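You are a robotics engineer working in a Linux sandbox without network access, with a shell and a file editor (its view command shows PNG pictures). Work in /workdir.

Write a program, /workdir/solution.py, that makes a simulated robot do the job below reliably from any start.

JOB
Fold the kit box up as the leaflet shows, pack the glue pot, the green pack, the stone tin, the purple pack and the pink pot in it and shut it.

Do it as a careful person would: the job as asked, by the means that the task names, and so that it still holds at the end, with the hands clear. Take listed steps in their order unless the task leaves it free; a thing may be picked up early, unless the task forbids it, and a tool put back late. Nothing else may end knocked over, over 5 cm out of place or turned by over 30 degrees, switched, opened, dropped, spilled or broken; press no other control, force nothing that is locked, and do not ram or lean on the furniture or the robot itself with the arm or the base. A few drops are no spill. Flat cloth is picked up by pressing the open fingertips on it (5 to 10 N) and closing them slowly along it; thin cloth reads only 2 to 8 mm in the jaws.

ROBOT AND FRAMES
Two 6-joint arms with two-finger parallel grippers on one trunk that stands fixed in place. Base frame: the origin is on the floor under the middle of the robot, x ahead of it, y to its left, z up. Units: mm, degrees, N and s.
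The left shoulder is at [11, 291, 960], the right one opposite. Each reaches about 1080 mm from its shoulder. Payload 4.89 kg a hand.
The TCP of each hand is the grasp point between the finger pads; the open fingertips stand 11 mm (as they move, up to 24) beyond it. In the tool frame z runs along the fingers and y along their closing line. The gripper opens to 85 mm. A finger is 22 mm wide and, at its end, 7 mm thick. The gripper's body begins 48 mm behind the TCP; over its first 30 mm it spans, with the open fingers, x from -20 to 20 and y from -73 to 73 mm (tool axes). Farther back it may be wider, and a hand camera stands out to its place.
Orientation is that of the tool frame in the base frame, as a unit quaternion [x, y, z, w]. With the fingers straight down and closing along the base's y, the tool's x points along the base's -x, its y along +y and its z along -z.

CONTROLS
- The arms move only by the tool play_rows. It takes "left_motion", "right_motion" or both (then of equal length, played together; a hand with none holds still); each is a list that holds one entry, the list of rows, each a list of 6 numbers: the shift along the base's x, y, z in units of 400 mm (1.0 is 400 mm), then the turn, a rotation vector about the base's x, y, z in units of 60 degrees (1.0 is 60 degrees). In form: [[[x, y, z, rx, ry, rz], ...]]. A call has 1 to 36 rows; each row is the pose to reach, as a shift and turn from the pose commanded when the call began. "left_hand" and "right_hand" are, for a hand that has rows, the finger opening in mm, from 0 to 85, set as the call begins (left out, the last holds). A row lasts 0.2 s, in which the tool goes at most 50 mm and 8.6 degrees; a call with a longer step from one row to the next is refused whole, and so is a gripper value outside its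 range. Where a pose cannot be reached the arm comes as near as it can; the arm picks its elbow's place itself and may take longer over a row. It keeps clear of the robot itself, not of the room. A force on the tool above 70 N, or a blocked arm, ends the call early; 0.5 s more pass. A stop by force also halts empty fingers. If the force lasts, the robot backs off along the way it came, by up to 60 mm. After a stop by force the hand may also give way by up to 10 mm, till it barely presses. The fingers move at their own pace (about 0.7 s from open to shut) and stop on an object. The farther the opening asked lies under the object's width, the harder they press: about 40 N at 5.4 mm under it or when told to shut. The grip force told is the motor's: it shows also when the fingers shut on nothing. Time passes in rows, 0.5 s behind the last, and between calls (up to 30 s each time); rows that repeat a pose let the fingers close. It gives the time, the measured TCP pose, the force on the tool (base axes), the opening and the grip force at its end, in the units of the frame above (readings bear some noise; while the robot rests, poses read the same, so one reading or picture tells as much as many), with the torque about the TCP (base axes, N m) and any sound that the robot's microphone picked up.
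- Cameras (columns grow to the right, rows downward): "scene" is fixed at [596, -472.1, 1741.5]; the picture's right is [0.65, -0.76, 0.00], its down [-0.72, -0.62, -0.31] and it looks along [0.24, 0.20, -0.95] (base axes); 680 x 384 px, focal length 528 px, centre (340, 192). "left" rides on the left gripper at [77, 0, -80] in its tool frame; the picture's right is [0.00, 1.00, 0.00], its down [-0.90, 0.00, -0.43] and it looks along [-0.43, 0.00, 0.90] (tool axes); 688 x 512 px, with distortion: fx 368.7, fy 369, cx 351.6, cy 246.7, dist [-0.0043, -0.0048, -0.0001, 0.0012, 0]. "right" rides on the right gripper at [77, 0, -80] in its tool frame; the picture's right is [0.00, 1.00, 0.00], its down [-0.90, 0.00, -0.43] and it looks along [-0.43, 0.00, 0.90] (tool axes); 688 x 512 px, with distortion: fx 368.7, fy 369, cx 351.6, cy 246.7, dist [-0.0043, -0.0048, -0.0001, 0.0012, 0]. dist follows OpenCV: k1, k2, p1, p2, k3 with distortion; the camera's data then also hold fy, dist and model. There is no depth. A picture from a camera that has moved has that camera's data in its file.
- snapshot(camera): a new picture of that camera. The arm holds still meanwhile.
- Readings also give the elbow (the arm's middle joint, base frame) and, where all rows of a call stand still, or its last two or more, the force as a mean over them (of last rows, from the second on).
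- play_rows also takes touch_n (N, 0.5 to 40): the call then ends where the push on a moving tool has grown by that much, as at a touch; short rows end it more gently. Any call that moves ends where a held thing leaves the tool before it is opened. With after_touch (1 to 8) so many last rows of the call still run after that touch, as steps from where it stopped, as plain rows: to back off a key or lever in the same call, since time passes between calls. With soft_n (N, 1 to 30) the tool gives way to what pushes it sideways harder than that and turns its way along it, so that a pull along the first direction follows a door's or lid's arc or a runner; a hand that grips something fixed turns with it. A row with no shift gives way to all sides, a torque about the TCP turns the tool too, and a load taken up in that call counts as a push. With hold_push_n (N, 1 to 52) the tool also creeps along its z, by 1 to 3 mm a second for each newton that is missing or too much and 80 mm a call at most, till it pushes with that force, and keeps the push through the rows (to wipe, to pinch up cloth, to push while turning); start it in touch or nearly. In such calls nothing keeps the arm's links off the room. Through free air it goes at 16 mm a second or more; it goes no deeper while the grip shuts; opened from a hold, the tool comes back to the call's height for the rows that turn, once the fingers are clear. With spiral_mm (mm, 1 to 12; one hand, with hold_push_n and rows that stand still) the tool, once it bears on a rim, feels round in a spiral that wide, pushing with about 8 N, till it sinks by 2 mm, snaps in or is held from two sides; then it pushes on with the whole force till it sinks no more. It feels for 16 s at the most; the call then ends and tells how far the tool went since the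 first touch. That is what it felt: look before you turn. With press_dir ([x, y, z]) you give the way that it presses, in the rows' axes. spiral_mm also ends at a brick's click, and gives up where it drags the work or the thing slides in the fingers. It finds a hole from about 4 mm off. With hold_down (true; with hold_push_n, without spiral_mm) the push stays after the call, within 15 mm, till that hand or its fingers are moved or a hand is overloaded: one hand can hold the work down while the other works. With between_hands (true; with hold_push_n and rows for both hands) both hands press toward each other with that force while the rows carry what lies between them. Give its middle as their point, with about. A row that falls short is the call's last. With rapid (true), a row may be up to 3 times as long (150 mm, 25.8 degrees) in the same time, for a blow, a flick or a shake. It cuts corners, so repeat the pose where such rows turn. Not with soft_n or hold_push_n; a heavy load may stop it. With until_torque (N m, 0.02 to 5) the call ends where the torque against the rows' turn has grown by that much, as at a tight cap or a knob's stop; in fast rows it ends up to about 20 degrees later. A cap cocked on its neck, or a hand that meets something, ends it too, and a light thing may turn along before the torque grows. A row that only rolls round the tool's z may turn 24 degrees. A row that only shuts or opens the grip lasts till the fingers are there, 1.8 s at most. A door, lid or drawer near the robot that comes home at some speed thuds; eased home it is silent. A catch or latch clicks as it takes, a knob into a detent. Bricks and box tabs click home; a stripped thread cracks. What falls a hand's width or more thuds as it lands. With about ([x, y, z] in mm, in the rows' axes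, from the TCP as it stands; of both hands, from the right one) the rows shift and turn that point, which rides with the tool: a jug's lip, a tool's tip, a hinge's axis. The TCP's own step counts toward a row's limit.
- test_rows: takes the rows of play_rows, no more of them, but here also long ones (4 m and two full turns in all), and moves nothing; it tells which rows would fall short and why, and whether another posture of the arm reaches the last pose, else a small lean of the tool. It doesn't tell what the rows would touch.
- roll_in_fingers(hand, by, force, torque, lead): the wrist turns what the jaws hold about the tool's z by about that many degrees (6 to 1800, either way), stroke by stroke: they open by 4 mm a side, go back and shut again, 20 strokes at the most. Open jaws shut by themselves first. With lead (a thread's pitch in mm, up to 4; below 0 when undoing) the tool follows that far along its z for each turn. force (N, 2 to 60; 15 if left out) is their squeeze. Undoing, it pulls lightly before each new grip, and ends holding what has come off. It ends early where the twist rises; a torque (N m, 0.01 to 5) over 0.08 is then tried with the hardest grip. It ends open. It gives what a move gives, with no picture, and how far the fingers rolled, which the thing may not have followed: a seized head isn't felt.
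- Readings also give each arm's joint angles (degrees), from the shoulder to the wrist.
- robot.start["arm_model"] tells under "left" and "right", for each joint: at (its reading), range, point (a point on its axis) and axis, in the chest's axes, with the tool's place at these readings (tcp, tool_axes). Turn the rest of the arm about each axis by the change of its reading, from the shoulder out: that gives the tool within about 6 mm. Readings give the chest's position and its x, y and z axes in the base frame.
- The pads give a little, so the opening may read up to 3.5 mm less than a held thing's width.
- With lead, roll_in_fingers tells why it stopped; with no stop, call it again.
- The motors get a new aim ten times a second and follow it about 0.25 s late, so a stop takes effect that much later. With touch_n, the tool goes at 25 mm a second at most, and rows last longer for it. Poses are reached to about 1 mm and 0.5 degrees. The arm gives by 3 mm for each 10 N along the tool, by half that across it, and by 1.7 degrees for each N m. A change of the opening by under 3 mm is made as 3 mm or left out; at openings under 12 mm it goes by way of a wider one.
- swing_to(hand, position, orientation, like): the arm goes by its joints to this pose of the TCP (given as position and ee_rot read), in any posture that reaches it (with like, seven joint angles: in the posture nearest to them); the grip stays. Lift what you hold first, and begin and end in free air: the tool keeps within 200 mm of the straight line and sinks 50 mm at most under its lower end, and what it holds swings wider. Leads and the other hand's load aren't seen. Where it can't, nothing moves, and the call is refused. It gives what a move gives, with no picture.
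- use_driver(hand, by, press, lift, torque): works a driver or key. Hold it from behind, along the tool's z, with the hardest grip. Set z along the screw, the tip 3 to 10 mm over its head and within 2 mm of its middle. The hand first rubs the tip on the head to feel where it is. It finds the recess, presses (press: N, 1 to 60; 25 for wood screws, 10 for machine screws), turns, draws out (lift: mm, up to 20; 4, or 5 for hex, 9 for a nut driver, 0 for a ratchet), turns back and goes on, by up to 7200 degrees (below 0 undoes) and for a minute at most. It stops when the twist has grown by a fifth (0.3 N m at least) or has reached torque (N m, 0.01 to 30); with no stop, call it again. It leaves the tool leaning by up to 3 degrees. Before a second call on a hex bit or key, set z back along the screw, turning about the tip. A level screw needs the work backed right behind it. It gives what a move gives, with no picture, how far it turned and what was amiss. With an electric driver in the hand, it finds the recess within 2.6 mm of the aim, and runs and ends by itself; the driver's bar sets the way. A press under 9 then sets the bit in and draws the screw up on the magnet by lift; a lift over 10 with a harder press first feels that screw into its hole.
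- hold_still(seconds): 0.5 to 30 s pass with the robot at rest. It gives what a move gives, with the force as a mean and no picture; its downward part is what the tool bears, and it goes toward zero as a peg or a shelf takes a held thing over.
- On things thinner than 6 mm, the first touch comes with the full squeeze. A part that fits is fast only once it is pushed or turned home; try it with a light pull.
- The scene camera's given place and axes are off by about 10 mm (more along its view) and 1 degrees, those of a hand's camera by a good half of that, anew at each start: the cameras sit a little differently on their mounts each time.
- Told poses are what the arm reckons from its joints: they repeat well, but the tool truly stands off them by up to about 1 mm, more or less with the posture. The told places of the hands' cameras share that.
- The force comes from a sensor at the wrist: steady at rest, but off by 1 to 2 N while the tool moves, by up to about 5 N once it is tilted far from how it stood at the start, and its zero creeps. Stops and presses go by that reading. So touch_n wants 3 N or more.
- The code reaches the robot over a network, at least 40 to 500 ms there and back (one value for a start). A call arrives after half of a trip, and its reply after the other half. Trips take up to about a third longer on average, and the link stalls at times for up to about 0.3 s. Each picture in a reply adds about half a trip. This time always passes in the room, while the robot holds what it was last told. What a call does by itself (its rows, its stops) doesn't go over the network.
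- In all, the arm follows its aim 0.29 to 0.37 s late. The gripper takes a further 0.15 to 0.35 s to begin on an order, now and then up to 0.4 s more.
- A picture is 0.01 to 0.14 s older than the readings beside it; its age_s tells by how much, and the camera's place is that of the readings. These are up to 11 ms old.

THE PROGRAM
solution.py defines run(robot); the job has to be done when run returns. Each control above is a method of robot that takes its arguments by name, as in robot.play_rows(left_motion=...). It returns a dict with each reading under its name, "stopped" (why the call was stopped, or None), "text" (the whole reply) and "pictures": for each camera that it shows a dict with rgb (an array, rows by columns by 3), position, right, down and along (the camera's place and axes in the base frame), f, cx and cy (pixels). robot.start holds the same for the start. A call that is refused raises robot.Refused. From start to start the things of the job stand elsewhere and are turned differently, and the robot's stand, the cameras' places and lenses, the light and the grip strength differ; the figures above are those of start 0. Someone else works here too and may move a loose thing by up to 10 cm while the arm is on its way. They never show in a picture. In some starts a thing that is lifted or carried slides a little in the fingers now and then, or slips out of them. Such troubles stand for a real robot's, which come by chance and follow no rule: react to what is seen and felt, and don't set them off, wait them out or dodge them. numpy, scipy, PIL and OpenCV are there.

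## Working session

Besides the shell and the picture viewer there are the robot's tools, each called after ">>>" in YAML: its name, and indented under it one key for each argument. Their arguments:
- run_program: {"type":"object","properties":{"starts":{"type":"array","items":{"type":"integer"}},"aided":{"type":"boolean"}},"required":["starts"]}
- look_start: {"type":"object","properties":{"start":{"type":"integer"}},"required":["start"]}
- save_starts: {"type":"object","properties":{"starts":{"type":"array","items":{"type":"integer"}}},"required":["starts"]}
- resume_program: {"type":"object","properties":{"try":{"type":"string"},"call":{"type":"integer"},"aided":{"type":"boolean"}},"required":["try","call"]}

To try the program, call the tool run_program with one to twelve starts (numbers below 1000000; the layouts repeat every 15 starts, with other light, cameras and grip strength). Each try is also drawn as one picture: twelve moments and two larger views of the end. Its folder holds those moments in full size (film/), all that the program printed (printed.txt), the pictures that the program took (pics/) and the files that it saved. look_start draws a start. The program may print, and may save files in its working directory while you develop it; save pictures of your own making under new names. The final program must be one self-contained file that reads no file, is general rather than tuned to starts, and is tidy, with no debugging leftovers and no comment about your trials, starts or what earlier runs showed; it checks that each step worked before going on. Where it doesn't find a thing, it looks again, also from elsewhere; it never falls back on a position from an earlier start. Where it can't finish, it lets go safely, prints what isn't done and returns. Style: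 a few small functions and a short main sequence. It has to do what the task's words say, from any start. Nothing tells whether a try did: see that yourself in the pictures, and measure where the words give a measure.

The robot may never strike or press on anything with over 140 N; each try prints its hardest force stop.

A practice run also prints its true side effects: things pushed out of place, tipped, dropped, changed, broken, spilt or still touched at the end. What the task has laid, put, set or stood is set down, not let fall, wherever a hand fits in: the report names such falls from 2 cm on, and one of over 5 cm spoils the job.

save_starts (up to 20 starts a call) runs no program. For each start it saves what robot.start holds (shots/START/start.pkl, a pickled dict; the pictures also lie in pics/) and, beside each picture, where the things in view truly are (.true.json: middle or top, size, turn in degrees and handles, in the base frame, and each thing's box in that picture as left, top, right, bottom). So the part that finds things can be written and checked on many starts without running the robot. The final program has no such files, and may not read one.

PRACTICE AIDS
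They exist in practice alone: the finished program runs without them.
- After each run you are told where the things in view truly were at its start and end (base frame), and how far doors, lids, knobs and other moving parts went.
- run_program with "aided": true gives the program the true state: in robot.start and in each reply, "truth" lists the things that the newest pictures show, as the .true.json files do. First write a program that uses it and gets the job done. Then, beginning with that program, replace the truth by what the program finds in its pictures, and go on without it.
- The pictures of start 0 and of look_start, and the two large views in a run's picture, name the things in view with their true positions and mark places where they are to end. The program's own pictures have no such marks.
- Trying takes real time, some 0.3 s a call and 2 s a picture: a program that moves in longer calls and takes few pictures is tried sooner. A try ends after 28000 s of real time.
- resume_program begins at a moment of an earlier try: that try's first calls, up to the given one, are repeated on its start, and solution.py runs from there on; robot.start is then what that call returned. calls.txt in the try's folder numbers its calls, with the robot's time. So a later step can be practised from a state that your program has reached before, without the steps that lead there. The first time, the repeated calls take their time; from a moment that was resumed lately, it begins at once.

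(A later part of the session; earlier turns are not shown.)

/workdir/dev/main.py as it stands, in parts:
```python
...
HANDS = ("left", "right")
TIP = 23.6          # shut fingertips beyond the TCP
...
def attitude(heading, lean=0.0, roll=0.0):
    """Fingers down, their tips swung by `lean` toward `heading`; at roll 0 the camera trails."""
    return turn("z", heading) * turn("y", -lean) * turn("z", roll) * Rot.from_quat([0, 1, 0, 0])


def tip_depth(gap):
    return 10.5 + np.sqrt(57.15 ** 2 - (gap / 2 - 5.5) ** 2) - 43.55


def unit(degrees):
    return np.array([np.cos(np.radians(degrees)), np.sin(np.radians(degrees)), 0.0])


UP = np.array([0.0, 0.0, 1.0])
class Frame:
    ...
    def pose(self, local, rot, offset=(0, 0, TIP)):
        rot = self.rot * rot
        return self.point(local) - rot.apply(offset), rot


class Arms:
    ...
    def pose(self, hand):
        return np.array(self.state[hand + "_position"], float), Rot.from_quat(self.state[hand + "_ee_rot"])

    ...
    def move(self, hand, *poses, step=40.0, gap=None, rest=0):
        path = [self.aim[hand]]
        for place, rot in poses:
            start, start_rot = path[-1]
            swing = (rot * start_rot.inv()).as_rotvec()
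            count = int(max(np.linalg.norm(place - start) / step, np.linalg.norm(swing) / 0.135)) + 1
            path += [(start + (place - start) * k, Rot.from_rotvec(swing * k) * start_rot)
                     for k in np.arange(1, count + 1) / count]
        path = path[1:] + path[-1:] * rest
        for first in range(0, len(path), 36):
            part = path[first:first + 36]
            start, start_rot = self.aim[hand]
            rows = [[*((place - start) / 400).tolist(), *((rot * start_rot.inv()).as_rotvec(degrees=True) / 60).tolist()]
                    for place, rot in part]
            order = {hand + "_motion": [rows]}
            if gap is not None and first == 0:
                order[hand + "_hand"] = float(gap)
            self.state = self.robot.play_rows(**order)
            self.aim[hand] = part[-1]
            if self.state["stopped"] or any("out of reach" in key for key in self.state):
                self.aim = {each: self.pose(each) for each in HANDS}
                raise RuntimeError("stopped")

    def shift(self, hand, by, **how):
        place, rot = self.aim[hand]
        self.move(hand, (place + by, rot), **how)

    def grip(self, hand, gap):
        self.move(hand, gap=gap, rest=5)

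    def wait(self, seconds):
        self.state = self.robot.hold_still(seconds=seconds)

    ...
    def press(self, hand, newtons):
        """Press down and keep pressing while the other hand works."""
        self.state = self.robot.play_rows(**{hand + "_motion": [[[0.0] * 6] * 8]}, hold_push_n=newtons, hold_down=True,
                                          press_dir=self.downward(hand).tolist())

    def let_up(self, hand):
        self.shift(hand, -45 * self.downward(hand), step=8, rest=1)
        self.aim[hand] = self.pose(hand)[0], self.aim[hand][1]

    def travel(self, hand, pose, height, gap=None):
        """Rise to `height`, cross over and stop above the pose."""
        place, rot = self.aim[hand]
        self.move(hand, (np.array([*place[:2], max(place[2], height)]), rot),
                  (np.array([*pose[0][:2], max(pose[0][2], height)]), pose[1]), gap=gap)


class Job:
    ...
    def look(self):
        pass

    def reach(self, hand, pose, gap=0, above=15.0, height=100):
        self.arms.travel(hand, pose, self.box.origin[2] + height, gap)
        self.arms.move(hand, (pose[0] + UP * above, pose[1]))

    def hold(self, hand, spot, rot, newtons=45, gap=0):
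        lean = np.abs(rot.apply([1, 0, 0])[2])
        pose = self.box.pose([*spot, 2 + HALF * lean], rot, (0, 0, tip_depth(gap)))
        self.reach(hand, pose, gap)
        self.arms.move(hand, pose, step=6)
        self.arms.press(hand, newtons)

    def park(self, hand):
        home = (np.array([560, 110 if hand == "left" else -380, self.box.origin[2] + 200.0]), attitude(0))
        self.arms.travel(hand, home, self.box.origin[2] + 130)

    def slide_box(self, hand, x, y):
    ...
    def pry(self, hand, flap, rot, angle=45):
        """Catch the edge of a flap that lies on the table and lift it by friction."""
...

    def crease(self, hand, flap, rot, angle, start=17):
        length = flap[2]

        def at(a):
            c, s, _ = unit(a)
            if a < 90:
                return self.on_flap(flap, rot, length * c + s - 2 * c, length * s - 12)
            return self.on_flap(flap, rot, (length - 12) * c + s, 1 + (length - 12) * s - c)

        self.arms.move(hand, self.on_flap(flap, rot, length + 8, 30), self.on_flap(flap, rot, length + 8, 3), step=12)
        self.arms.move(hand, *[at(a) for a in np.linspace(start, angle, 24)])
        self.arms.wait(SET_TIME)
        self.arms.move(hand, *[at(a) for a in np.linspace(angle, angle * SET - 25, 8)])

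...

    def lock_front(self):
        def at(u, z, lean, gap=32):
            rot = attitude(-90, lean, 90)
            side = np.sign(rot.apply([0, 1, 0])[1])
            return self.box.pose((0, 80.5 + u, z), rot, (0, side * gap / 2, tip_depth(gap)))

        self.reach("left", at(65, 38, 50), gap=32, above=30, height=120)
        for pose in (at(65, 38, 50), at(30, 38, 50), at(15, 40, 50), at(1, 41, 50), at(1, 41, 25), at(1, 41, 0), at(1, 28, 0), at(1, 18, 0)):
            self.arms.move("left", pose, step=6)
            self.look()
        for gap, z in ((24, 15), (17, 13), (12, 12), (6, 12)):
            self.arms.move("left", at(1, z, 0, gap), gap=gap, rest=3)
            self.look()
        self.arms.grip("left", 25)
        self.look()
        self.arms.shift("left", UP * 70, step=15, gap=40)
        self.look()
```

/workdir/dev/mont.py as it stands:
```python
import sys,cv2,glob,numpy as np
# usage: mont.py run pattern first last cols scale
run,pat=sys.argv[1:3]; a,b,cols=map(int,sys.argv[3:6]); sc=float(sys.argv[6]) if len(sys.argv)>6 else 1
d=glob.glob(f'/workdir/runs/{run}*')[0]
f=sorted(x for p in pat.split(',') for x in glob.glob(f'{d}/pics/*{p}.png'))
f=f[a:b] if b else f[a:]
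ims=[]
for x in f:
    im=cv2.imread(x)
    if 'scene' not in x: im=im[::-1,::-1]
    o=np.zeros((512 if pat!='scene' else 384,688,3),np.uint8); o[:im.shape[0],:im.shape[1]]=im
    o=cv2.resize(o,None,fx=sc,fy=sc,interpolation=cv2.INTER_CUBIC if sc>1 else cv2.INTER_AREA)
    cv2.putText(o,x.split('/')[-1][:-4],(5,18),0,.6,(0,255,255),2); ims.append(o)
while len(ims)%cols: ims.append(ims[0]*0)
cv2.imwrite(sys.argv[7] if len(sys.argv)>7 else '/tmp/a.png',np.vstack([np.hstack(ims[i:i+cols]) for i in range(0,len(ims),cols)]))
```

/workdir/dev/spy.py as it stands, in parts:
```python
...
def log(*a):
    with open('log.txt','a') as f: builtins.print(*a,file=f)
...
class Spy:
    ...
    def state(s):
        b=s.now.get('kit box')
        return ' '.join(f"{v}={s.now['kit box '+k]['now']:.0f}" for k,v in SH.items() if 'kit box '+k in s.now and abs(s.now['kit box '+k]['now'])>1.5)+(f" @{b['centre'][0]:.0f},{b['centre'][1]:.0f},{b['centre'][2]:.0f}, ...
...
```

```bash
cd /workdir && cat > solution.py <<'E'
import sys; sys.path.insert(0,'/workdir/dev')
import main, aid
from main import *
from spy import *
main.Job.look=aid.truth_look
def run(robot):
    r=Spy(robot); j=main.Job(r); j.look(); A=j.arms; self=j
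    A.grip('left',16); j.look()
    A.shift('left',np.array([-35.,-1,0]),step=10); j.look()
    A.grip('left',12); j.look()
    A.let_up('right')
    rot=attitude(130,30)
    A.move('right',j.box.pose((45,0,80),rot),j.box.pose((60,72,72),rot)); j.look()
    for z in (58,46,40):
        A.move('right',j.box.pose((60,78,z),rot,(7,0,TIP)),step=5,rest=1); j.look()
    A.grip('left',0); j.look(); log(A.state['text'][:900])
    for z in (36,32):
        A.move('right',j.box.pose((60,78,z),rot,(7,0,TIP)),step=5,rest=1); j.look()
    r.snapshot(camera='left'); r.snapshot(camera='right')
    A.move('right',j.box.pose((60,72,72),rot),j.box.pose((45,-20,100),rot),step=10); j.look()
    A.grip("left", 25); j.look()
    A.shift("left", UP * 90, step=15,gap=40); j.look()
    r.snapshot(camera='left'); r.snapshot(camera='right')
E
```

```text
(no output)
```

>>> resume_program:
  try: "runs/022_start7"
  call: 143
  aided: true

```text
start 7: the program ran to its end; ended at 332 s after 32 calls; force stops 0; side effects: none; picture: runs/025_start7/film.png
truly, at the start (base frame, mm): kit box middle [762.0, -203.0, 741.0], turned 178.0 degrees; glue pot middle [957.0, -94.0, 756.0], turned -161.0 degrees; kit box inside top [762.0, -204.0, 742.0], turned 178.0 degrees; green pack middle [986.0, -201.0, 750.0], turned -113.0 degrees; stone tin middle [951.0, -314.0, 750.0], turned 17.0 degrees; purple pack middle [934.0, -426.0, 751.0], turned 91.0 degrees; pink pot middle [998.0, -401.0, 753.0], turned -7.0 degrees; kit box right back ear middle [646.0, -306.0, 741.0], turned to 0.0 degrees (shut 90.0, open 0.0); kit box right lid wing middle [652.0, -412.0, 741.0], turned to 0.0 degrees (shut 90.0, open 0.0); kit box right side middle [649.0, -199.0, 741.0],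 turned to -0.0 degrees (shut 90.0, open 0.0); kit box right front ear middle [653.0, -92.0, 741.0], turned to -0.0 degrees (shut 90.0, open 0.0); brown tray middle [730.0, 153.0, 751.0], turned -90.0 degrees; kit box inner wall middle [767.0, -38.0, 741.0], turned to -0.0 degrees (shut 90.0, open 0.0); kit box wall top middle [766.0, -67.0, 741.0], turned to -0.0 degrees (shut 90.0, open 0.0); kit box lid middle [755.0, -412.0, 741.0], turned to 0.0 degrees (shut 90.0, open 0.0); kit box back wall middle [758.0, -310.0, 741.0], turned to -0.0 degrees (shut 90.0, open 0.0)
truly, at the end (base frame, mm): kit box middle [703.0, -210.0, 741.0], turned -178.0 degrees; glue pot middle [957.0, -94.0, 756.0], turned -161.0 degrees; kit box inside top [703.0, -211.0, 742.0], turned -178.0 degrees; green pack middle [986.0, -201.0, 750.0], turned -113.0 degrees; stone tin middle [951.0, -314.0, 750.0], turned 17.0 degrees; purple pack middle [934.0, -426.0, 751.0], turned 91.0 degrees; pink pot middle [998.0, -401.0, 753.0], turned -7.0 degrees; kit box inner wall middle [699.0, -122.0, 794.0], turned to 76.2 degrees (shut 90.0, open 0.0); kit box wall top middle [698.0, -97.0, 786.0], turned to 39.8 degrees (shut 90.0, open 0.0); kit box right front ear middle [642.0, -133.0, 768.0], turned to 86.8 degrees (shut 90.0, open 0.0); kit box left side middle [789.0, -206.0, 768.0], turned to 88.8 degrees (shut 90.0, open 0.0); kit box left back ear middle [764.0, -288.0, 768.0], turned to 83.9 degrees (shut 90.0, open 0.0); kit box front wall middle [698.0, -113.0, 762.0], turned to 52.0 degrees (shut 90.0, open 0.0); kit box left front ear middle [757.0, -128.0, 768.0], turned to 86.8 degrees (shut 90.0, open 0.0); kit box right side middle [616.0, -213.0, 768.0], turned to 88.8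 degrees (shut 90.0, open 0.0); kit box back wall middle [707.0, -317.0, 741.0], turned to 0.0 degrees (shut 90.0, open 0.0)
truly, parts that move: kit box right back ear turns from 90 (shut) to 0 (open) degrees: 0 at the start, 0 to 85 on the way, 84.6 at the end; kit box right lid wing turns from 90 (shut) to 0 (open) degrees: 0 at the start, 0 to 0 on the way, 0 at the end; kit box right side turns from 90 (shut) to 0 (open) degrees: -0 at the start, -0 to 88.8 on the way, 88.8 at the end; kit box right front ear turns from 90 (shut) to 0 (open) degrees: -0 at the start, -0 to 90 on the way, 86.8 at the end; kit box inner wall turns from 90 (shut) to 0 (open) degrees: -0 at the start, -0 to 125.4 on the way, 76.2 at the end; kit box wall top turns from 90 (shut) to 0 (open) degrees: -0 at the start, -0 to 79 on the way, 39.8 at the end; kit box lid turns from 90 (shut) to 0 (open) degrees: 0 at the start, 0 to 0 on the way, 0 at the end; kit box back wall turns from 90 (shut) to 0 (open) degrees: -0 at the start, -1.4 to 0.4 on the way, 0 at the end
```

```bash
cd /workdir && cat runs/025*/log.txt | cut -c1-200 | grep -v -E "^(look|left_|right_|chest|time)"| sed 's/,741,[-0-9]*,t0//'; python3 dev/mont.py 025 left,right 2 0 2 .9
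```

```text
2 304s L[700.5 -132.2 776.1] F[-1.3 -1.4 -0.2] g16   | RS=88 RF=90 LF=90 RB=85 LB=84 FW=90 WT=49 IW=123 @703,-209
4 305s L[665.3 -133.4 776.2] F[1.0 -2.2 0.1] g16   | RS=88 RF=90 LF=90 RB=85 LB=84 FW=90 WT=47 IW=125 @703,-209
6 308s L[665.2 -133.5 775.8] F[-0.2 -1.8 0.1] g12   | RS=88 RF=90 LF=90 RB=85 LB=84 FW=90 WT=50 IW=125 @703,-209
8 310s R[705.7 -250.6 791.1] F[1.9 1.8 0.6] g0   | RS=88 RF=90 LF=90 RB=85 LB=84 FW=90 WT=50 IW=123 @703,-207
9 313s R[768.9 -145.6 833.2] F[2.3 2.2 0.9] g0   | RS=88 LS=88 RF=90 LF=90 RB=85 LB=84 FW=90 WT=49 IW=123 @703,-207
11 315s R[765.4 -132.8 822.9] F[2.7 0.5 2.6] g0  ARMS22 | 
13 317s R[765.4 -132.0 820.2] F[-0.4 -0.6 22.7] g0  ARMS24 | RS=88 LS=88 RF=90 LF=90 RB=85 LB=84 FW=90 WT=68 IW=106 @703,-207,742,2,t1
15 318s R[766.4 -133.6 818.5] F[-2.7 -3.7 30.5] g0  ARMS24 | RS=88 LS=88 RF=90 LF=90 RB=85 LB=84 FW=89 WT=74 IW=101 @704,-207,742,2,t1
17 321s L[665.5 -131.7 775.7] F[-0.2 4.8 0.4] g8   | RS=89 LS=89 RF=90 LF=90 RB=85 LB=84 FW=90 WT=73 IW=107 @705,-208,742,3,t1
left joints allow a turn about the tool's z of: [210.0, -140.0]
19 322s R[766.7 -134.4 817.8] F[-2.6 -7.2 39.2] g0   | RS=89 LS=89 RF=90 LF=90 RB=85 LB=84 FW=90 WT=74 IW=106 @705,-208,743,3,t1
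21 323s R[766.9 -134.7 817.3] F[-4.8 -8.1 45.8] g0   | RS=89 LS=89 RF=90 LF=90 RB=85 LB=84 FW=90 WT=77 IW=103 @705,-208,743,3,t1
25 327s R[759.3 -234.2 860.4] F[1.7 2.9 0.8] g0   | RS=89 LS=89 RF=90 LF=90 RB=85 LB=84 FW=90 WT=79 IW=102 @704,-209
27 330s L[665.2 -133.2 775.9] F[0.3 -0.2 -0.3] g25   | RS=89 LS=89 RF=90 LF=90 RB=85 LB=84 FW=88 WT=54 IW=104 @703,-201,742,2,t0
29 332s L[665.3 -132.9 865.9] F[0.1 0.0 0.1] g40   | RS=89 LS=89 RF=87 LF=87 RB=85 LB=84 FW=52 WT=40 IW=76 @703,-210
```

View /tmp/a.png

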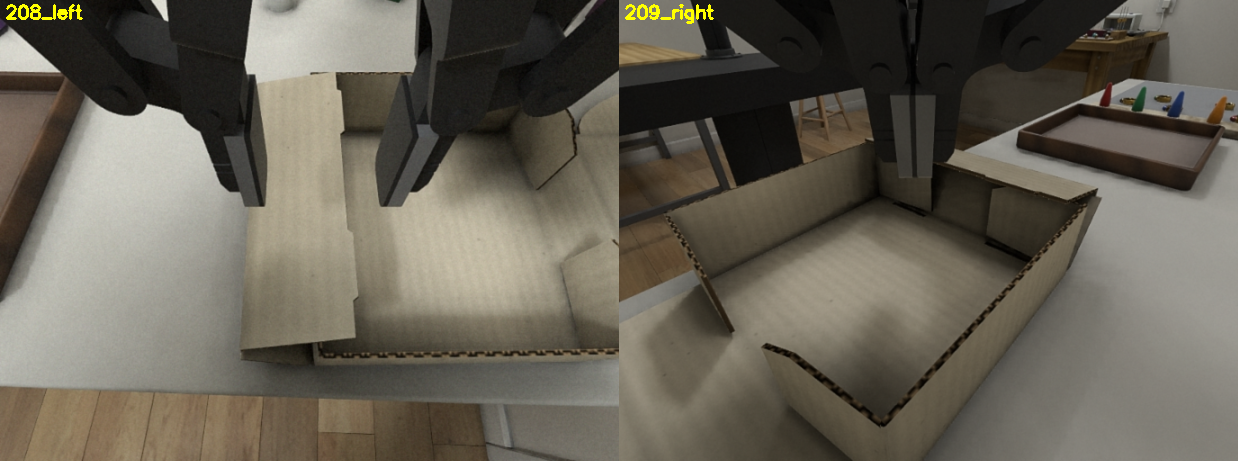

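```bash
cd /workdir && python3 - <<'E'
import sys; sys.path.insert(0,'dev')
import cv2,glob
f=sorted(glob.glob('runs/023_start7/pics/*right.png'))
a=cv2.imread(f[-2])[::-1,::-1][40:130,150:520]; b=cv2.imread(f[-1])[::-1,::-1][40:130,150:520]
import numpy as np
o=np.vstack([a,b]); o=cv2.resize(o,None,fx=3.4,fy=3.4,interpolation=cv2.INTER_CUBIC)
o=np.clip((o/255.)**0.55*300,0,255).astype('uint8')
cv2.imwrite('/tmp/b.png',o)
E
```

```text
(no output)
```

View /tmp/b.png

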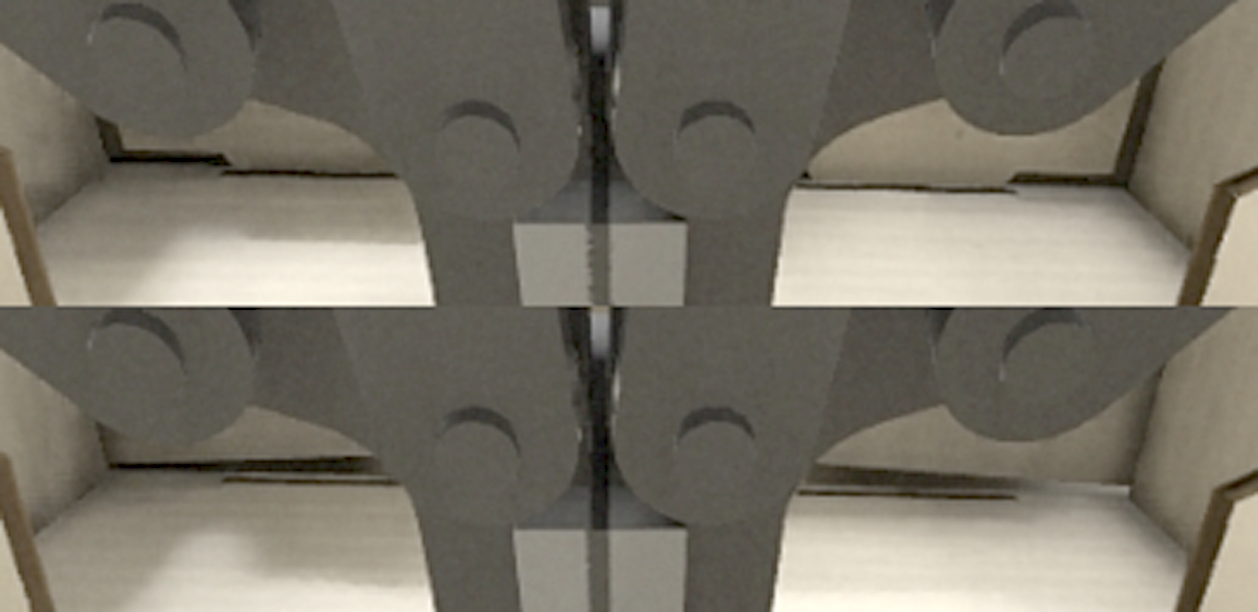

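```bash
cd /workdir && cat > solution.py <<'E'
import sys; sys.path.insert(0,'/workdir/dev')
import main, aid
from main import *
from spy import *
main.Job.look=aid.truth_look
def run(robot):
    r=Spy(robot); j=main.Job(r); j.look(); A=j.arms; self=j
    A.grip('left',16)
    A.shift('left',np.array([-35.,0,0]),step=10)
    A.grip('left',8.5); j.look()
    A.let_up('right')
    rot=attitude(130,30)
    A.move('right',j.box.pose((45,0,80),rot),j.box.pose((60,72,72),rot)); j.look()
    for z in (58,46,42,38,34,30):
        A.move('right',j.box.pose((60,76,z),rot,(7,0,TIP)),step=5,rest=1); j.look()
    A.wait(8); j.look()
    A.grip('left',0); j.look()
    A.wait(8); j.look()
    r.snapshot(camera='left'); r.snapshot(camera='right')
    A.move('right',j.box.pose((60,72,72),rot),j.box.pose((45,-20,100),rot),step=10); j.look()
    A.grip("left", 25); j.look()
    A.shift("left", UP * 90, step=15,gap=40); j.look()
E
```

```text
(no output)
```

>>> resume_program:
  try: "runs/022_start7"
  call: 143
  aided: true

```text
start 7: the program crashed; ended at 309 s after 6 calls; force stops 0; side effects: kit box is still touched; kit box front is still touched; kit box inner is still touched; picture: runs/026_start7/film.png
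truly, at the start (base frame, mm): kit box middle [762.0, -203.0, 741.0], turned 178.0 degrees; glue pot middle [957.0, -94.0, 756.0], turned -161.0 degrees; kit box inside top [762.0, -204.0, 742.0], turned 178.0 degrees; green pack middle [986.0, -201.0, 750.0], turned -113.0 degrees; stone tin middle [951.0, -314.0, 750.0], turned 17.0 degrees; purple pack middle [934.0, -426.0, 751.0], turned 91.0 degrees; pink pot middle [998.0, -401.0, 753.0], turned -7.0 degrees; kit box right back ear middle [646.0, -306.0, 741.0], turned to 0.0 degrees (shut 90.0, open 0.0); kit box right lid wing middle [652.0, -412.0, 741.0], turned to 0.0 degrees (shut 90.0, open 0.0); kit box right side middle [649.0, -199.0, 741.0], turned to -0.0 degrees (shut 90.0, open 0.0); kit box right front ear middle [653.0, -92.0, 741.0], turned to -0.0 degrees (shut 90.0, open 0.0); brown tray middle [730.0, 153.0, 751.0], turned -90.0 degrees; kit box inner wall middle [767.0, -38.0, 741.0], turned to -0.0 degrees (shut 90.0, open 0.0); kit box wall top middle [766.0, -67.0, 741.0], turned to -0.0 degrees (shut 90.0, open 0.0); kit box lid middle [755.0, -412.0, 741.0], turned to 0.0 degrees (shut 90.0, open 0.0); kit box back wall middle [758.0, -310.0, 741.0], turned to -0.0 degrees (shut 90.0, open 0.0)
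truly, at the end (base frame, mm): kit box middle [703.0, -209.0, 741.0], turned -178.0 degrees; glue pot middle [957.0, -94.0, 756.0], turned -161.0 degrees; kit box inside top [703.0, -210.0, 742.0], turned -178.0 degrees; green pack middle [986.0, -201.0, 750.0], turned -113.0 degrees; stone tin middle [951.0, -314.0, 750.0], turned 17.0 degrees; purple pack middle [934.0, -426.0, 751.0], turned 91.0 degrees; pink pot middle [998.0, -401.0, 753.0], turned -7.0 degrees; kit box right front ear middle [642.0, -133.0, 768.0], turned to 90.0 degrees (shut 90.0, open 0.0); kit box inner wall middle [700.0, -134.0, 771.0], turned to 122.6 degrees (shut 90.0, open 0.0); kit box front wall middle [700.0, -128.0, 768.0], turned to 90.5 degrees (shut 90.0, open 0.0); kit box wall top middle [700.0, -131.0, 795.0], turned to 55.1 degrees (shut 90.0, open 0.0); kit box back wall middle [706.0, -316.0, 741.0], turned to 0.0 degrees (shut 90.0, open 0.0); kit box right back ear middle [647.0, -291.0, 768.0], turned to 85.0 degrees (shut 90.0, open 0.0); kit box left back ear middle [764.0, -287.0, 768.0], turned to 84.2 degrees (shut 90.0, open 0.0); kit box left front ear middle [758.0, -129.0, 768.0], turned to 90.0 degrees (shut 90.0, open 0.0); kit box right side middle [616.0, -212.0, 768.0], turned to 88.1 degrees (shut 90.0, open 0.0)
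truly, parts that move: kit box right back ear turns from 90 (shut) to 0 (open) degrees: 0 at the start, 0 to 85 on the way, 85 at the end; kit box right lid wing turns from 90 (shut) to 0 (open) degrees: 0 at the start, 0 to 0 on the way, 0 at the end; kit box right side turns from 90 (shut) to 0 (open) degrees: -0 at the start, -0 to 88.1 on the way, 88.1 at the end; kit box right front ear turns from 90 (shut) to 0 (open) degrees: -0 at the start, -0 to 90 on the way, 90 at the end; kit box inner wall turns from 90 (shut) to 0 (open) degrees: -0 at the start, -0 to 125.4 on the way, 122.6 at the end; kit box wall top turns from 90 (shut) to 0 (open) degrees: -0 at the start, -0 to 56 on the way, 55.1 at the end; kit box lid turns from 90 (shut) to 0 (open) degrees: 0 at the start, 0 to 0 on the way, 0 at the end; kit box back wall turns from 90 (shut) to 0 (open) degrees: -0 at the start, -0 to -0 on the way, 0 at the end
Traceback (most recent call last):
  File "solution.py", line 11, in run
    A.let_up('right')
    ~~~~~~~~^^^^^^^^^
  File "/workdir/dev/main.py", line 104, in let_up
    self.shift(hand, -45 * self.downward(hand), step=8, rest=1)
    ~~~~~~~~~~^^^^^^^^^^^^^^^^^^^^^^^^^^^^^^^^^^^^^^^^^^^^^^^^^
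  File "/workdir/dev/main.py", line 84, in shift
    self.move(hand, (place + by, rot), **how)
    ~~~~~~~~~^^^^^^^^^^^^^^^^^^^^^^^^^^^^^^^^
  File "/workdir/dev/main.py", line 80, in move
    raise RuntimeError("stopped")
RuntimeError: stopped
```

```bash
cd /workdir && cat runs/026*/log.txt | cut -c1-200 | grep -v -E "^(look|left_|right_|chest|time)"| sed 's/,741,[-0-9]*,t0//'; python3 dev/mont.py 026 left,right 2 0 2 .9
```

```text
2 304s L[700.5 -132.2 776.1] F[-1.3 -1.4 -0.2] g16   | RS=88 RF=90 LF=90 RB=85 LB=84 FW=90 WT=49 IW=123 @703,-209
3 305s L[665.4 -132.8 776.4] F[0.7 -2.6 0.1] g16   | RS=88 RF=90 LF=90 RB=85 LB=84 FW=90 WT=48 IW=125 @703,-209
4 307s L[665.0 -132.9 775.9] F[0.5 -2.1 -0.9] g8   | RS=88 RF=90 LF=90 RB=85 LB=84 FW=90 WT=55 IW=123 @703,-209
6 308s R[703.7 -254.3 768.1] F[0.5 2.9 4.7] g0 stopped in row 1 (left hand): the held thing left the tool;   | Traceback (most recent call last):
  File "/workdir/dev/mont.py", line 15, in <module>
    cv2.imwrite(sys.argv[7] if len(sys.argv)>7 else '/tmp/a.png',np.vstack([np.hstack(ims[i:i+cols]) for i in range(0,len(ims),cols)]))
                                                                 ~~~~~~~~~^^^^^^^^^^^^^^^^^^^^^^^^^^^^^^^^^^^^^^^^^^^^^^^^^^^^^^^^^^^^
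    return _nx.concatenate(arrs, 0, dtype=dtype, casting=casting)
           ~~~~~~~~~~~~~~~^^^^^^^^^^^^^^^^^^^^^^^^^^^^^^^^^^^^^^^
ValueError: need at least one array to concatenate
```

```bash
cd /workdir && python3 - <<'E'
s=open('dev/main.py').read()
s=s.replace('''            if self.state["stopped"] or any("out of reach" in key for key in self.state):
                self.aim = {each: self.pose(each) for each in HANDS}
                raise RuntimeError("stopped")
''','''            why = self.state["stopped"]
            if why:
                self.aim = {each: self.pose(each) for each in HANDS}
                if "left the tool" not in why:
                    raise RuntimeError(why)
                row = re.search(r"row (\\d+)", why)
                return self.move(hand, *path[first + (int(row[1]) - 1 if row else len(part) - 1):], step=step)
''').replace('import cv2\n','import re\n\nimport cv2\n')
open('dev/main.py','w').write(s)
E
```

```text
(no output)
```

>>> resume_program:
  try: "runs/022_start7"
  call: 143
  aided: true

```text
start 7: the program ran to its end; ended at 348 s after 34 calls; force stops 0; side effects: none; picture: runs/027_start7/film.png
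truly, at the start (base frame, mm): kit box middle [762.0, -203.0, 741.0], turned 178.0 degrees; glue pot middle [957.0, -94.0, 756.0], turned -161.0 degrees; kit box inside top [762.0, -204.0, 742.0], turned 178.0 degrees; green pack middle [986.0, -201.0, 750.0], turned -113.0 degrees; stone tin middle [951.0, -314.0, 750.0], turned 17.0 degrees; purple pack middle [934.0, -426.0, 751.0], turned 91.0 degrees; pink pot middle [998.0, -401.0, 753.0], turned -7.0 degrees; kit box right back ear middle [646.0, -306.0, 741.0], turned to 0.0 degrees (shut 90.0, open 0.0); kit box right lid wing middle [652.0, -412.0, 741.0], turned to 0.0 degrees (shut 90.0, open 0.0); kit box right side middle [649.0, -199.0, 741.0], turned to -0.0 degrees (shut 90.0, open 0.0); kit box right front ear middle [653.0, -92.0, 741.0], turned to -0.0 degrees (shut 90.0, open 0.0); brown tray middle [730.0, 153.0, 751.0], turned -90.0 degrees; kit box inner wall middle [767.0, -38.0, 741.0], turned to -0.0 degrees (shut 90.0, open 0.0); kit box wall top middle [766.0, -67.0, 741.0], turned to -0.0 degrees (shut 90.0, open 0.0); kit box lid middle [755.0, -412.0, 741.0], turned to 0.0 degrees (shut 90.0, open 0.0); kit box back wall middle [758.0, -310.0, 741.0], turned to -0.0 degrees (shut 90.0, open 0.0)
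truly, at the end (base frame, mm): kit box middle [704.0, -209.0, 741.0], turned -178.0 degrees; glue pot middle [957.0, -94.0, 756.0], turned -161.0 degrees; kit box inside top [704.0, -210.0, 743.0], turned -178.0 degrees; green pack middle [986.0, -201.0, 750.0], turned -113.0 degrees; stone tin middle [951.0, -314.0, 750.0], turned 17.0 degrees; pink pot middle [998.0, -401.0, 753.0], turned -7.0 degrees; kit box wall top middle [702.0, -131.0, 794.0], turned to 94.7 degrees (shut 90.0, open 0.0); kit box right front ear middle [645.0, -132.0, 767.0], turned to 89.6 degrees (shut 90.0, open 0.0); kit box left side middle [791.0, -206.0, 768.0], turned to 89.9 degrees (shut 90.0, open 0.0); kit box front wall middle [702.0, -128.0, 768.0], turned to 89.5 degrees (shut 90.0, open 0.0); kit box inner wall middle [702.0, -134.0, 767.0], turned to 84.5 degrees (shut 90.0, open 0.0); kit box left back ear middle [765.0, -287.0, 767.0], turned to 84.1 degrees (shut 90.0, open 0.0); kit box right side middle [618.0, -211.0, 768.0], turned to 89.9 degrees (shut 90.0, open 0.0); kit box back wall middle [708.0, -316.0, 741.0], turned to -0.1 degrees (shut 90.0, open 0.0); kit box right back ear middle [649.0, -291.0, 767.0], turned to 84.9 degrees (shut 90.0, open 0.0); kit box lid middle [711.0, -418.0, 741.0], turned to 0.1 degrees (shut 90.0, open 0.0)
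truly, parts that move: kit box right back ear turns from 90 (shut) to 0 (open) degrees: 0 at the start, 0 to 85 on the way, 84.9 at the end; kit box right lid wing turns from 90 (shut) to 0 (open) degrees: 0 at the start, 0 to 0 on the way, 0 at the end; kit box right side turns from 90 (shut) to 0 (open) degrees: -0 at the start, -0 to 89.9 on the way, 89.9 at the end; kit box right front ear turns from 90 (shut) to 0 (open) degrees: -0 at the start, -0 to 90 on the way, 89.6 at the end; kit box inner wall turns from 90 (shut) to 0 (open) degrees: -0 at the start, -0 to 125.5 on the way, 84.5 at the end; kit box wall top turns from 90 (shut) to 0 (open) degrees: -0 at the start, -0 to 96.7 on the way, 94.7 at the end; kit box lid turns from 90 (shut) to 0 (open) degrees: 0 at the start, -0.7 to 0.1 on the way, 0.1 at the end; kit box back wall turns from 90 (shut) to 0 (open) degrees: -0 at the start, -2 to -0 on the way, -0.1 at the end
```

```bash
cd /workdir && cat runs/027*/log.txt | cut -c1-200 | grep -v -E "^(look|left_|right_|chest|time)"| sed 's/,741,[-0-9]*,t0//'; python3 dev/mont.py 027 left,right -2 0 2 .9
```

```text
2 304s L[700.5 -132.2 776.1] F[-1.5 -1.2 -0.2] g16   | RS=88 RF=90 LF=90 RB=85 LB=84 FW=90 WT=49 IW=123 @703,-209
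3 305s L[665.5 -132.6 776.1] F[0.8 -2.8 0.7] g16   | RS=88 RF=90 LF=90 RB=85 LB=84 FW=90 WT=48 IW=126 @703,-209
4 307s L[665.5 -133.0 775.4] F[-0.2 -3.0 -1.2] g9   | RS=88 RF=90 LF=90 RB=85 LB=84 FW=90 WT=55 IW=123 @703,-209
6 309s R[706.5 -250.9 791.8] F[1.5 1.7 0.0] g0   | RS=88 RF=90 LF=90 RB=85 LB=84 FW=90 WT=55 IW=122 @703,-208
7 312s R[768.7 -144.1 831.4] F[1.5 1.4 0.8] g0   | RS=88 LS=88 RF=90 LF=90 RB=85 LB=84 FW=90 WT=55 IW=122 @703,-208
9 313s R[764.3 -135.1 822.3] F[2.9 2.3 1.6] g0  ARMS23 | 
11 315s R[765.4 -135.9 819.0] F[-0.9 -0.8 20.5] g0  ARMS25 | RS=88 LS=88 RF=90 LF=90 RB=85 LB=84 FW=90 WT=64 IW=114 @704,-208,743,2,t1
13 316s R[766.4 -136.8 816.6] F[-2.7 -2.5 24.7] g0  heard: click, click  | RS=89 LS=89 RF=90 LF=90 RB=85 LB=84 FW=90 WT=84 IW=96 BW=-2 @704,-208,743,2,t1
15 317s R[766.6 -137.0 815.5] F[-1.5 -4.0 30.4] g0   | RS=89 LS=89 RF=90 LF=90 RB=85 LB=84 FW=90 WT=85 IW=95 BW=-2 @704,-208,744,2,t2
17 318s R[767.4 -137.4 813.7] F[-2.1 -5.1 35.4] g0   | RS=89 LS=89 RF=90 LF=90 RB=85 LB=84 FW=90 WT=91 IW=90 BW=-2 @705,-208,745,3,t3
19 319s R[767.8 -136.3 813.4] F[-1.6 -6.8 42.5] g0   | RS=89 LS=89 RF=90 LF=90 RB=85 LB=84 FW=90 WT=93 IW=88 BW=-2 @705,-208,747,3,t4
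21 328s L[666.2 -130.4 775.5] F[1.1 5.1 0.2] g10 R[768.1 -136.4 812.6] F[-0.4 -6.0 41.7] g0   | RS=90 LS=90 RF=90 LF=90 RB=85 LB=84 FW=90 WT=97 IW=84 BW=-2 @706,-207,746,3,t3
23 330s L[666.4 -131.2 775.6] F[0.0 4.8 0.5] g8   | RS=90 LS=90 RF=90 LF=90 RB=85 LB=84 FW=90 WT=97 IW=84 BW=-2 @706,-207,743,3,t1
25 339s L[666.4 -131.2 775.6] F[-0.1 5.2 0.3] g8 R[768.1 -138.3 812.4] F[0.5 -9.9 41.1] g0   | RS=90 LS=90 RF=90 LF=90 RB=85 LB=84 FW=90 WT=97 IW=84 @706,-207,743,3,t1
29 343s R[759.5 -233.5 860.6] F[1.7 3.2 0.6] g0   | RS=90 LS=90 RF=90 RB=85 LB=84 FW=90 WT=96 IW=84 @705,-209,742,2,t0
31 346s L[665.1 -131.7 775.9] F[-0.1 0.7 -0.1] g25   | RS=90 LS=90 RF=90 RB=85 LB=84 FW=90 WT=95 IW=84 @704,-209
33 348s L[665.1 -131.6 866.5] F[0.0 0.4 -0.2] g40   | 
```

```bash
cd /workdir
python3 - <<'E'
s=open('dev/main.py').read()
s=s[:s.index('    def lock_front')]
s=s.replace("def crease(self, hand, flap, rot, angle, start=17):","def crease(self, hand, flap, rot, angle, start=17, inset=12):")
s=s.replace("length * s - 12)","length * s - inset)").replace("(length - 12) * c + s, 1 + (length - 12) * s - c)","(length - inset) * c + s, 1 + (length - inset) * s - c)")
s+='''    def lock_front(self):
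        def at(u, z, lean, gap=32):
            rot = attitude(-90, lean, 90)
            side = np.sign(rot.apply([0, 1, 0])[1])
            return self.box.pose((-35, 80.5 + u, z), rot, (0, side * gap / 2, tip_depth(gap)))

        self.reach("left", at(65, 38, 50), gap=32, above=30, height=120)
        self.arms.move("left", at(65, 38, 50), at(30, 38, 50), at(1, 41, 50), at(1, 41, 25), at(1, 41, 0), at(1, 18, 0), step=6)
        for gap, z in ((24, 15), (17, 13), (8.5, 12)):
            self.arms.move("left", at(1, z, 0, gap), gap=gap, rest=6)
        self.look()
        self.arms.let_up("right")
        rot = attitude(180, 30, -90)
        top = self.box.pose((62, 77, 60), rot)
        self.arms.move("right", self.box.pose((62, 0, 90), rot), (top[0] + UP * 12, rot))
        self.arms.move("right", top, step=5)
        self.arms.press("right", 35)
        self.look()
        self.arms.let_up("right")
        self.arms.move("right", self.box.pose((62, -60, 110), rot))
        self.arms.grip("left", 25)
        self.arms.shift("left", UP * 70, step=15)
        self.look()

    def lid_flaps(self):
        self.look()
        self.hold("left", (0, -170), attitude(-90, 20))
        flap = ((0, -285), unit(-90), 44)
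        self.pry("right", flap, attitude(90))
        self.crease("right", ((35, -285), *flap[1:]), attitude(90), 172)
        self.look()
        for sx in (1, -1):
            out = unit(90 - 90 * sx)
            self.arms.travel("right", self.box.pose((100 * sx, -280, 70), attitude(0)), 840)
            self.pry("right", ((82 * sx, -200), out, 43), attitude(0))
            self.look()
            self.crease("right", ((82 * sx, -245), out, 43), attitude(0), 170)
            self.look()
        self.arms.let_up("left")
'''
open('dev/main.py','w').write(s)
E
cat > solution.py <<'E'
import sys; sys.path.insert(0,'/workdir/dev')
import main, aid
from spy import *
main.Job.look=aid.truth_look
def run(robot):
    j=main.Job(Spy(robot)); j.look()
    j.lock_front(); j.park('left'); j.look()
    j.slide_box('right',700,-70); j.park('right')
    j.lid_flaps()
E
grep -n "27[67]\.[0-9] s" runs/022_start7/calls.txt
```

```text
118:118 276.6 s play_rows
```

>>> resume_program:
  try: "runs/022_start7"
  call: 118
  aided: true

```text
start 7: the program ran to its end; ended at 447 s after 73 calls; force stops 0; side effects: none; picture: runs/028_start7/film.png
truly, at the start (base frame, mm): kit box middle [762.0, -203.0, 741.0], turned 178.0 degrees; glue pot middle [957.0, -94.0, 756.0], turned -161.0 degrees; kit box inside top [762.0, -204.0, 742.0], turned 178.0 degrees; green pack middle [986.0, -201.0, 750.0], turned -113.0 degrees; stone tin middle [951.0, -314.0, 750.0], turned 17.0 degrees; purple pack middle [934.0, -426.0, 751.0], turned 91.0 degrees; pink pot middle [998.0, -401.0, 753.0], turned -7.0 degrees; kit box right back ear middle [646.0, -306.0, 741.0], turned to 0.0 degrees (shut 90.0, open 0.0); kit box right lid wing middle [652.0, -412.0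, 741.0], turned to 0.0 degrees (shut 90.0, open 0.0); kit box right side middle [649.0, -199.0, 741.0], turned to -0.0 degrees (shut 90.0, open 0.0); kit box right front ear middle [653.0, -92.0, 741.0], turned to -0.0 degrees (shut 90.0, open 0.0); brown tray middle [730.0, 153.0, 751.0], turned -90.0 degrees; kit box inner wall middle [767.0, -38.0, 741.0], turned to -0.0 degrees (shut 90.0, open 0.0); kit box wall top middle [766.0, -67.0, 741.0], turned to -0.0 degrees (shut 90.0, open 0.0); kit box lid middle [755.0, -412.0, 741.0], turned to 0.0 degrees (shut 90.0, open 0.0); kit box back wall middle [758.0, -310.0, 741.0], turned to -0.0 degrees (shut 90.0, open 0.0)
truly, at the end (base frame, mm): kit box middle [704.0, -71.0, 741.0], turned -179.0 degrees; glue pot middle [957.0, -94.0, 756.0], turned -161.0 degrees; kit box inside top [704.0, -72.0, 743.0], turned -179.0 degrees; green pack middle [986.0, -201.0, 750.0], turned -113.0 degrees; stone tin middle [951.0, -314.0, 750.0], turned 17.0 degrees; purple pack middle [934.0, -426.0, 751.0], turned 91.0 degrees; pink pot middle [998.0, -401.0, 753.0], turned -7.0 degrees; kit box right lid wing middle [631.0, -285.0, 761.0], turned to 102.0 degrees (shut 90.0, open 0.0); kit box lid middle [709.0, -280.0, 741.0], turned to 0.0 degrees (shut 90.0, open 0.0); kit box back wall middle [706.0, -178.0, 741.0], turned to -0.0 degrees (shut 90.0, open 0.0); kit box left lid wing middle [787.0, -282.0, 761.0], turned to 101.4 degrees (shut 90.0, open 0.0); kit box left back ear middle [764.0, -150.0, 768.0], turned to 83.6 degrees (shut 90.0, open 0.0); kit box right back ear middle [647.0, -153.0, 768.0], turned to 84.4 degrees (shut 90.0, open 0.0); kit box lid flap middle [711.0, -351.0, 763.0], turned to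 102.3 degrees (shut 90.0, open 0.0); kit box left side middle [790.0, -68.0, 768.0], turned to 89.0 degrees (shut 90.0, open 0.0); kit box right side middle [617.0, -73.0, 768.0], turned to 89.0 degrees (shut 90.0, open 0.0)
truly, parts that move: kit box right back ear turns from 90 (shut) to 0 (open) degrees: 0 at the start, -58 to 144 on the way, 84.4 at the end; kit box right lid wing turns from 90 (shut) to 0 (open) degrees: 0 at the start, 0 to 171.4 on the way, 102 at the end; kit box right side turns from 90 (shut) to 0 (open) degrees: -0 at the start, -0.1 to 155.6 on the way, 89 at the end; kit box right front ear turns from 90 (shut) to 0 (open) degrees: -0 at the start, -58 to 141.8 on the way, 89.6 at the end; kit box inner wall turns from 90 (shut) to 0 (open) degrees: -0 at the start, -0 to 144.5 on the way, 96.8 at the end; kit box wall top turns from 90 (shut) to 0 (open) degrees: -0 at the start, -0 to 84.6 on the way, 82.4 at the end; kit box lid turns from 90 (shut) to 0 (open) degrees: 0 at the start, 0 to 0.1 on the way, 0 at the end; kit box back wall turns from 90 (shut) to 0 (open) degrees: -0 at the start, -0.1 to -0 on the way, -0 at the end
```

```bash
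cd /workdir && cat > dev/lg.sh <<'E'
#!/bin/bash
# short log of a run
cat /workdir/runs/$1*/log.txt | cut -c1-220 | grep -v -E "^(look|left_|right_|chest|time)" | grep -v -E "g[0-9]+ +\| $" | sed 's/,741,\([-0-9]*\),t0/,\1/; s/RS=90 //; s/LS=90 //; s/RF=90 //; s/LF=90 //;s/FW=90 //'
E
chmod +x dev/lg.sh; dev/lg.sh 028
```

```text
2 281s L[662.7 -57.4 861.0] F[-0.6 -0.3 0.8] g32   | RS=85 LS=83 RF=83 RB=85 LB=84 FW=50 IW=86 @703,-209,2
4 289s L[667.0 -144.9 789.7] F[-0.2 2.1 13.7] g32   | RS=85 RF=91 LF=91 RB=85 LB=84 WT=23 IW=115 @703,-209,2
5 292s L[665.1 -140.8 779.4] F[-0.6 -1.3 0.0] g25 stopped in row 7 (left hand): the held thing left the tool;   | RS=87 RB=85 LB=84 WT=32 IW=123 @703,-209,2
6 292s L[665.5 -141.1 779.4] F[-2.1 0.9 0.6] g25   | RS=87 RB=85 LB=84 WT=32 IW=124 @703,-209,2
7 295s L[665.0 -137.4 776.8] F[-2.0 1.8 0.4] g17   | RS=88 RB=85 LB=84 WT=42 IW=124 @703,-209,2
8 297s L[665.6 -134.0 776.2] F[-1.0 -1.6 -0.1] g13 stopped in row 7 (left hand): the held thing left the tool;   | RS=88 RB=85 LB=84 WT=51 IW=123 @703,-209,2
9 298s L[665.2 -133.2 775.9] F[0.9 -0.3 0.5] g9   | RS=88 RB=85 LB=84 WT=54 IW=123 @703,-209,2
11 300s R[706.4 -250.7 791.4] F[1.5 2.0 0.0] g0   | RS=88 RB=85 LB=84 WT=56 IW=122 @703,-209,2
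12 302s R[774.0 -130.5 832.6] F[0.9 0.8 0.4] g0   | RS=88 LS=88 RB=85 LB=84 WT=56 IW=122 @703,-210,2
13 304s R[773.9 -130.4 820.4] F[1.0 1.2 0.1] g0   | RS=88 LS=88 RB=85 LB=84 WT=56 IW=122 @703,-209,2
14 305s R[774.1 -131.8 817.1] F[1.2 1.2 3.5] g0 stopped in row 5 (left hand): the held thing left the tool;  heard: click, click  | RS=89 LS=89 RB=85 LB=84 WT=85 IW=96 @703,-210,2
17 309s R[778.2 -266.8 871.3] F[0.5 1.2 -0.2] g0   | RS=89 LS=89 LB=84 WT=85 IW=96 @703,-210,2
18 312s L[664.1 -132.6 776.5] F[-0.3 0.0 -0.2] g25   | RS=89 LS=89 LB=84 WT=83 IW=96 @703,-209,2
21 316s L[559.5 110.3 939.9] F[-0.5 0.0 -0.7] g25   | RS=89 LS=89 RB=85 LB=84 WT=83 IW=96 @703,-209,2
23 321s R[703.1 -209.3 840.6] F[0.6 0.1 0.4] g70   | RS=89 LS=89 RB=85 LB=84 WT=83 IW=96 @703,-209,2
26 326s R[703.2 -158.7 758.1] F[0.5 0.9 2.6] g70 stopped in row 9 (right hand): the held thing left the tool;  | RS=89 LS=89 RB=85 LB=84 WT=83 IW=96 @704,-167,1
27 330s R[702.2 -72.9 757.3] F[-1.9 -7.6 17.9] g71   | RS=89 LS=89 RB=84 LB=84 WT=82 IW=97 @705,-81,1
28 332s R[700.6 -70.2 768.8] F[0.4 0.6 -0.2] g85   | RS=89 LS=89 RB=84 LB=84 WT=82 IW=97 @704,-72,1
29 336s R[561.0 -379.6 939.1] F[0.5 0.7 0.1] g85   | RS=89 WT=82 IW=97 @704,-72,1
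31 340s L[706.1 -234.1 839.7] F[-0.5 -0.4 0.1] g0   | RS=89 LS=89 RB=84 LB=84 @704,-72,1
35 350s R[710.7 -419.7 789.9] F[0.4 0.5 -0.2] g0  WALL-1 | 
36 351s R[710.6 -420.1 777.9] F[-0.1 0.9 0.2] g0  WALL-0 | 
37 352s R[710.1 -420.2 763.4] F[-2.6 1.2 6.3] g0  WALL-1 | 
38 354s R[710.2 -412.4 763.2] F[-0.1 -5.4 5.0] g0  WALL7 | 
39 354s R[710.2 -412.3 763.3] F[-1.0 -10.9 5.3] g0  WALL8 | 
40 359s R[710.4 -401.3 792.1] F[-2.1 -19.8 12.3] g0  WALL9 | RS=89 LS=89 RB=84 LB=84 FL=39 @704,-71,1
41 361s R[710.4 -421.5 801.5] F[0.1 1.0 -0.1] g0  WALL-5 | RS=89 LS=89 RB=84 LB=84 FL=17 @704,-71,1
42 363s R[745.4 -418.7 766.0] F[0.5 0.7 0.6] g0  WALL-1 | 
43 368s R[743.7 -335.7 770.4] F[0.4 -0.8 1.8] g0  ARMS21 WALL11 | RS=89 LS=89 RB=84 LB=84 FL=172 @704,-71,1
45 378s R[744.6 -376.9 794.4] F[0.9 1.1 0.1] g0   | RS=89 LS=89 RB=84 LB=84 FL=102 @704,-71,1
51 389s R[845.8 -268.5 763.4] F[9.9 0.5 3.0] g0  ARMS19 | 
52 394s R[833.0 -268.9 793.7] F[14.0 1.0 8.6] g0  ARMS12 | RS=89 LS=89 RB=84 LB=84 FL=102 LW=45 @704,-71,1
53 395s R[854.3 -268.1 800.1] F[0.2 0.5 -0.1] g0   | RS=89 LS=89 RB=84 LB=84 FL=102 LW=21 @704,-71,1
56 403s R[772.1 -315.0 770.9] F[2.0 0.4 2.4] g0   | RS=89 LS=89 RB=84 LB=84 FL=102 LW=170 @704,-71,1
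58 413s R[812.2 -314.2 792.7] F[0.1 0.6 0.6] g0   | RS=89 LS=89 RB=84 LB=84 FL=102 LW=101 @704,-71,1
65 425s R[588.2 -273.4 786.2] F[-5.1 -0.1 2.7] g0   | RS=89 LS=89 RB=84 LB=84 FL=102 RW=51 LW=101 @705,-70,1
66 427s R[562.4 -274.3 799.5] F[0.3 0.9 0.6] g0   | RS=89 LS=89 RB=84 LB=84 FL=102 RW=24 LW=101 @705,-70,1
69 434s R[648.9 -317.2 770.7] F[-0.6 1.2 2.7] g0   | RS=89 LS=89 RB=84 LB=84 FL=102 RW=171 LW=101 @705,-70,1
71 444s R[608.4 -317.9 792.4] F[0.6 0.7 0.1] g0   | RS=89 LS=89 RB=84 LB=84 FL=102 RW=102 LW=101 @705,-70,1
73 446s L[708.5 -235.3 784.8] F[-0.2 0.3 -0.6] g0   | RS=89 LS=89 RB=84 LB=84 FL=102 RW=102 LW=101 @704,-71,1
```

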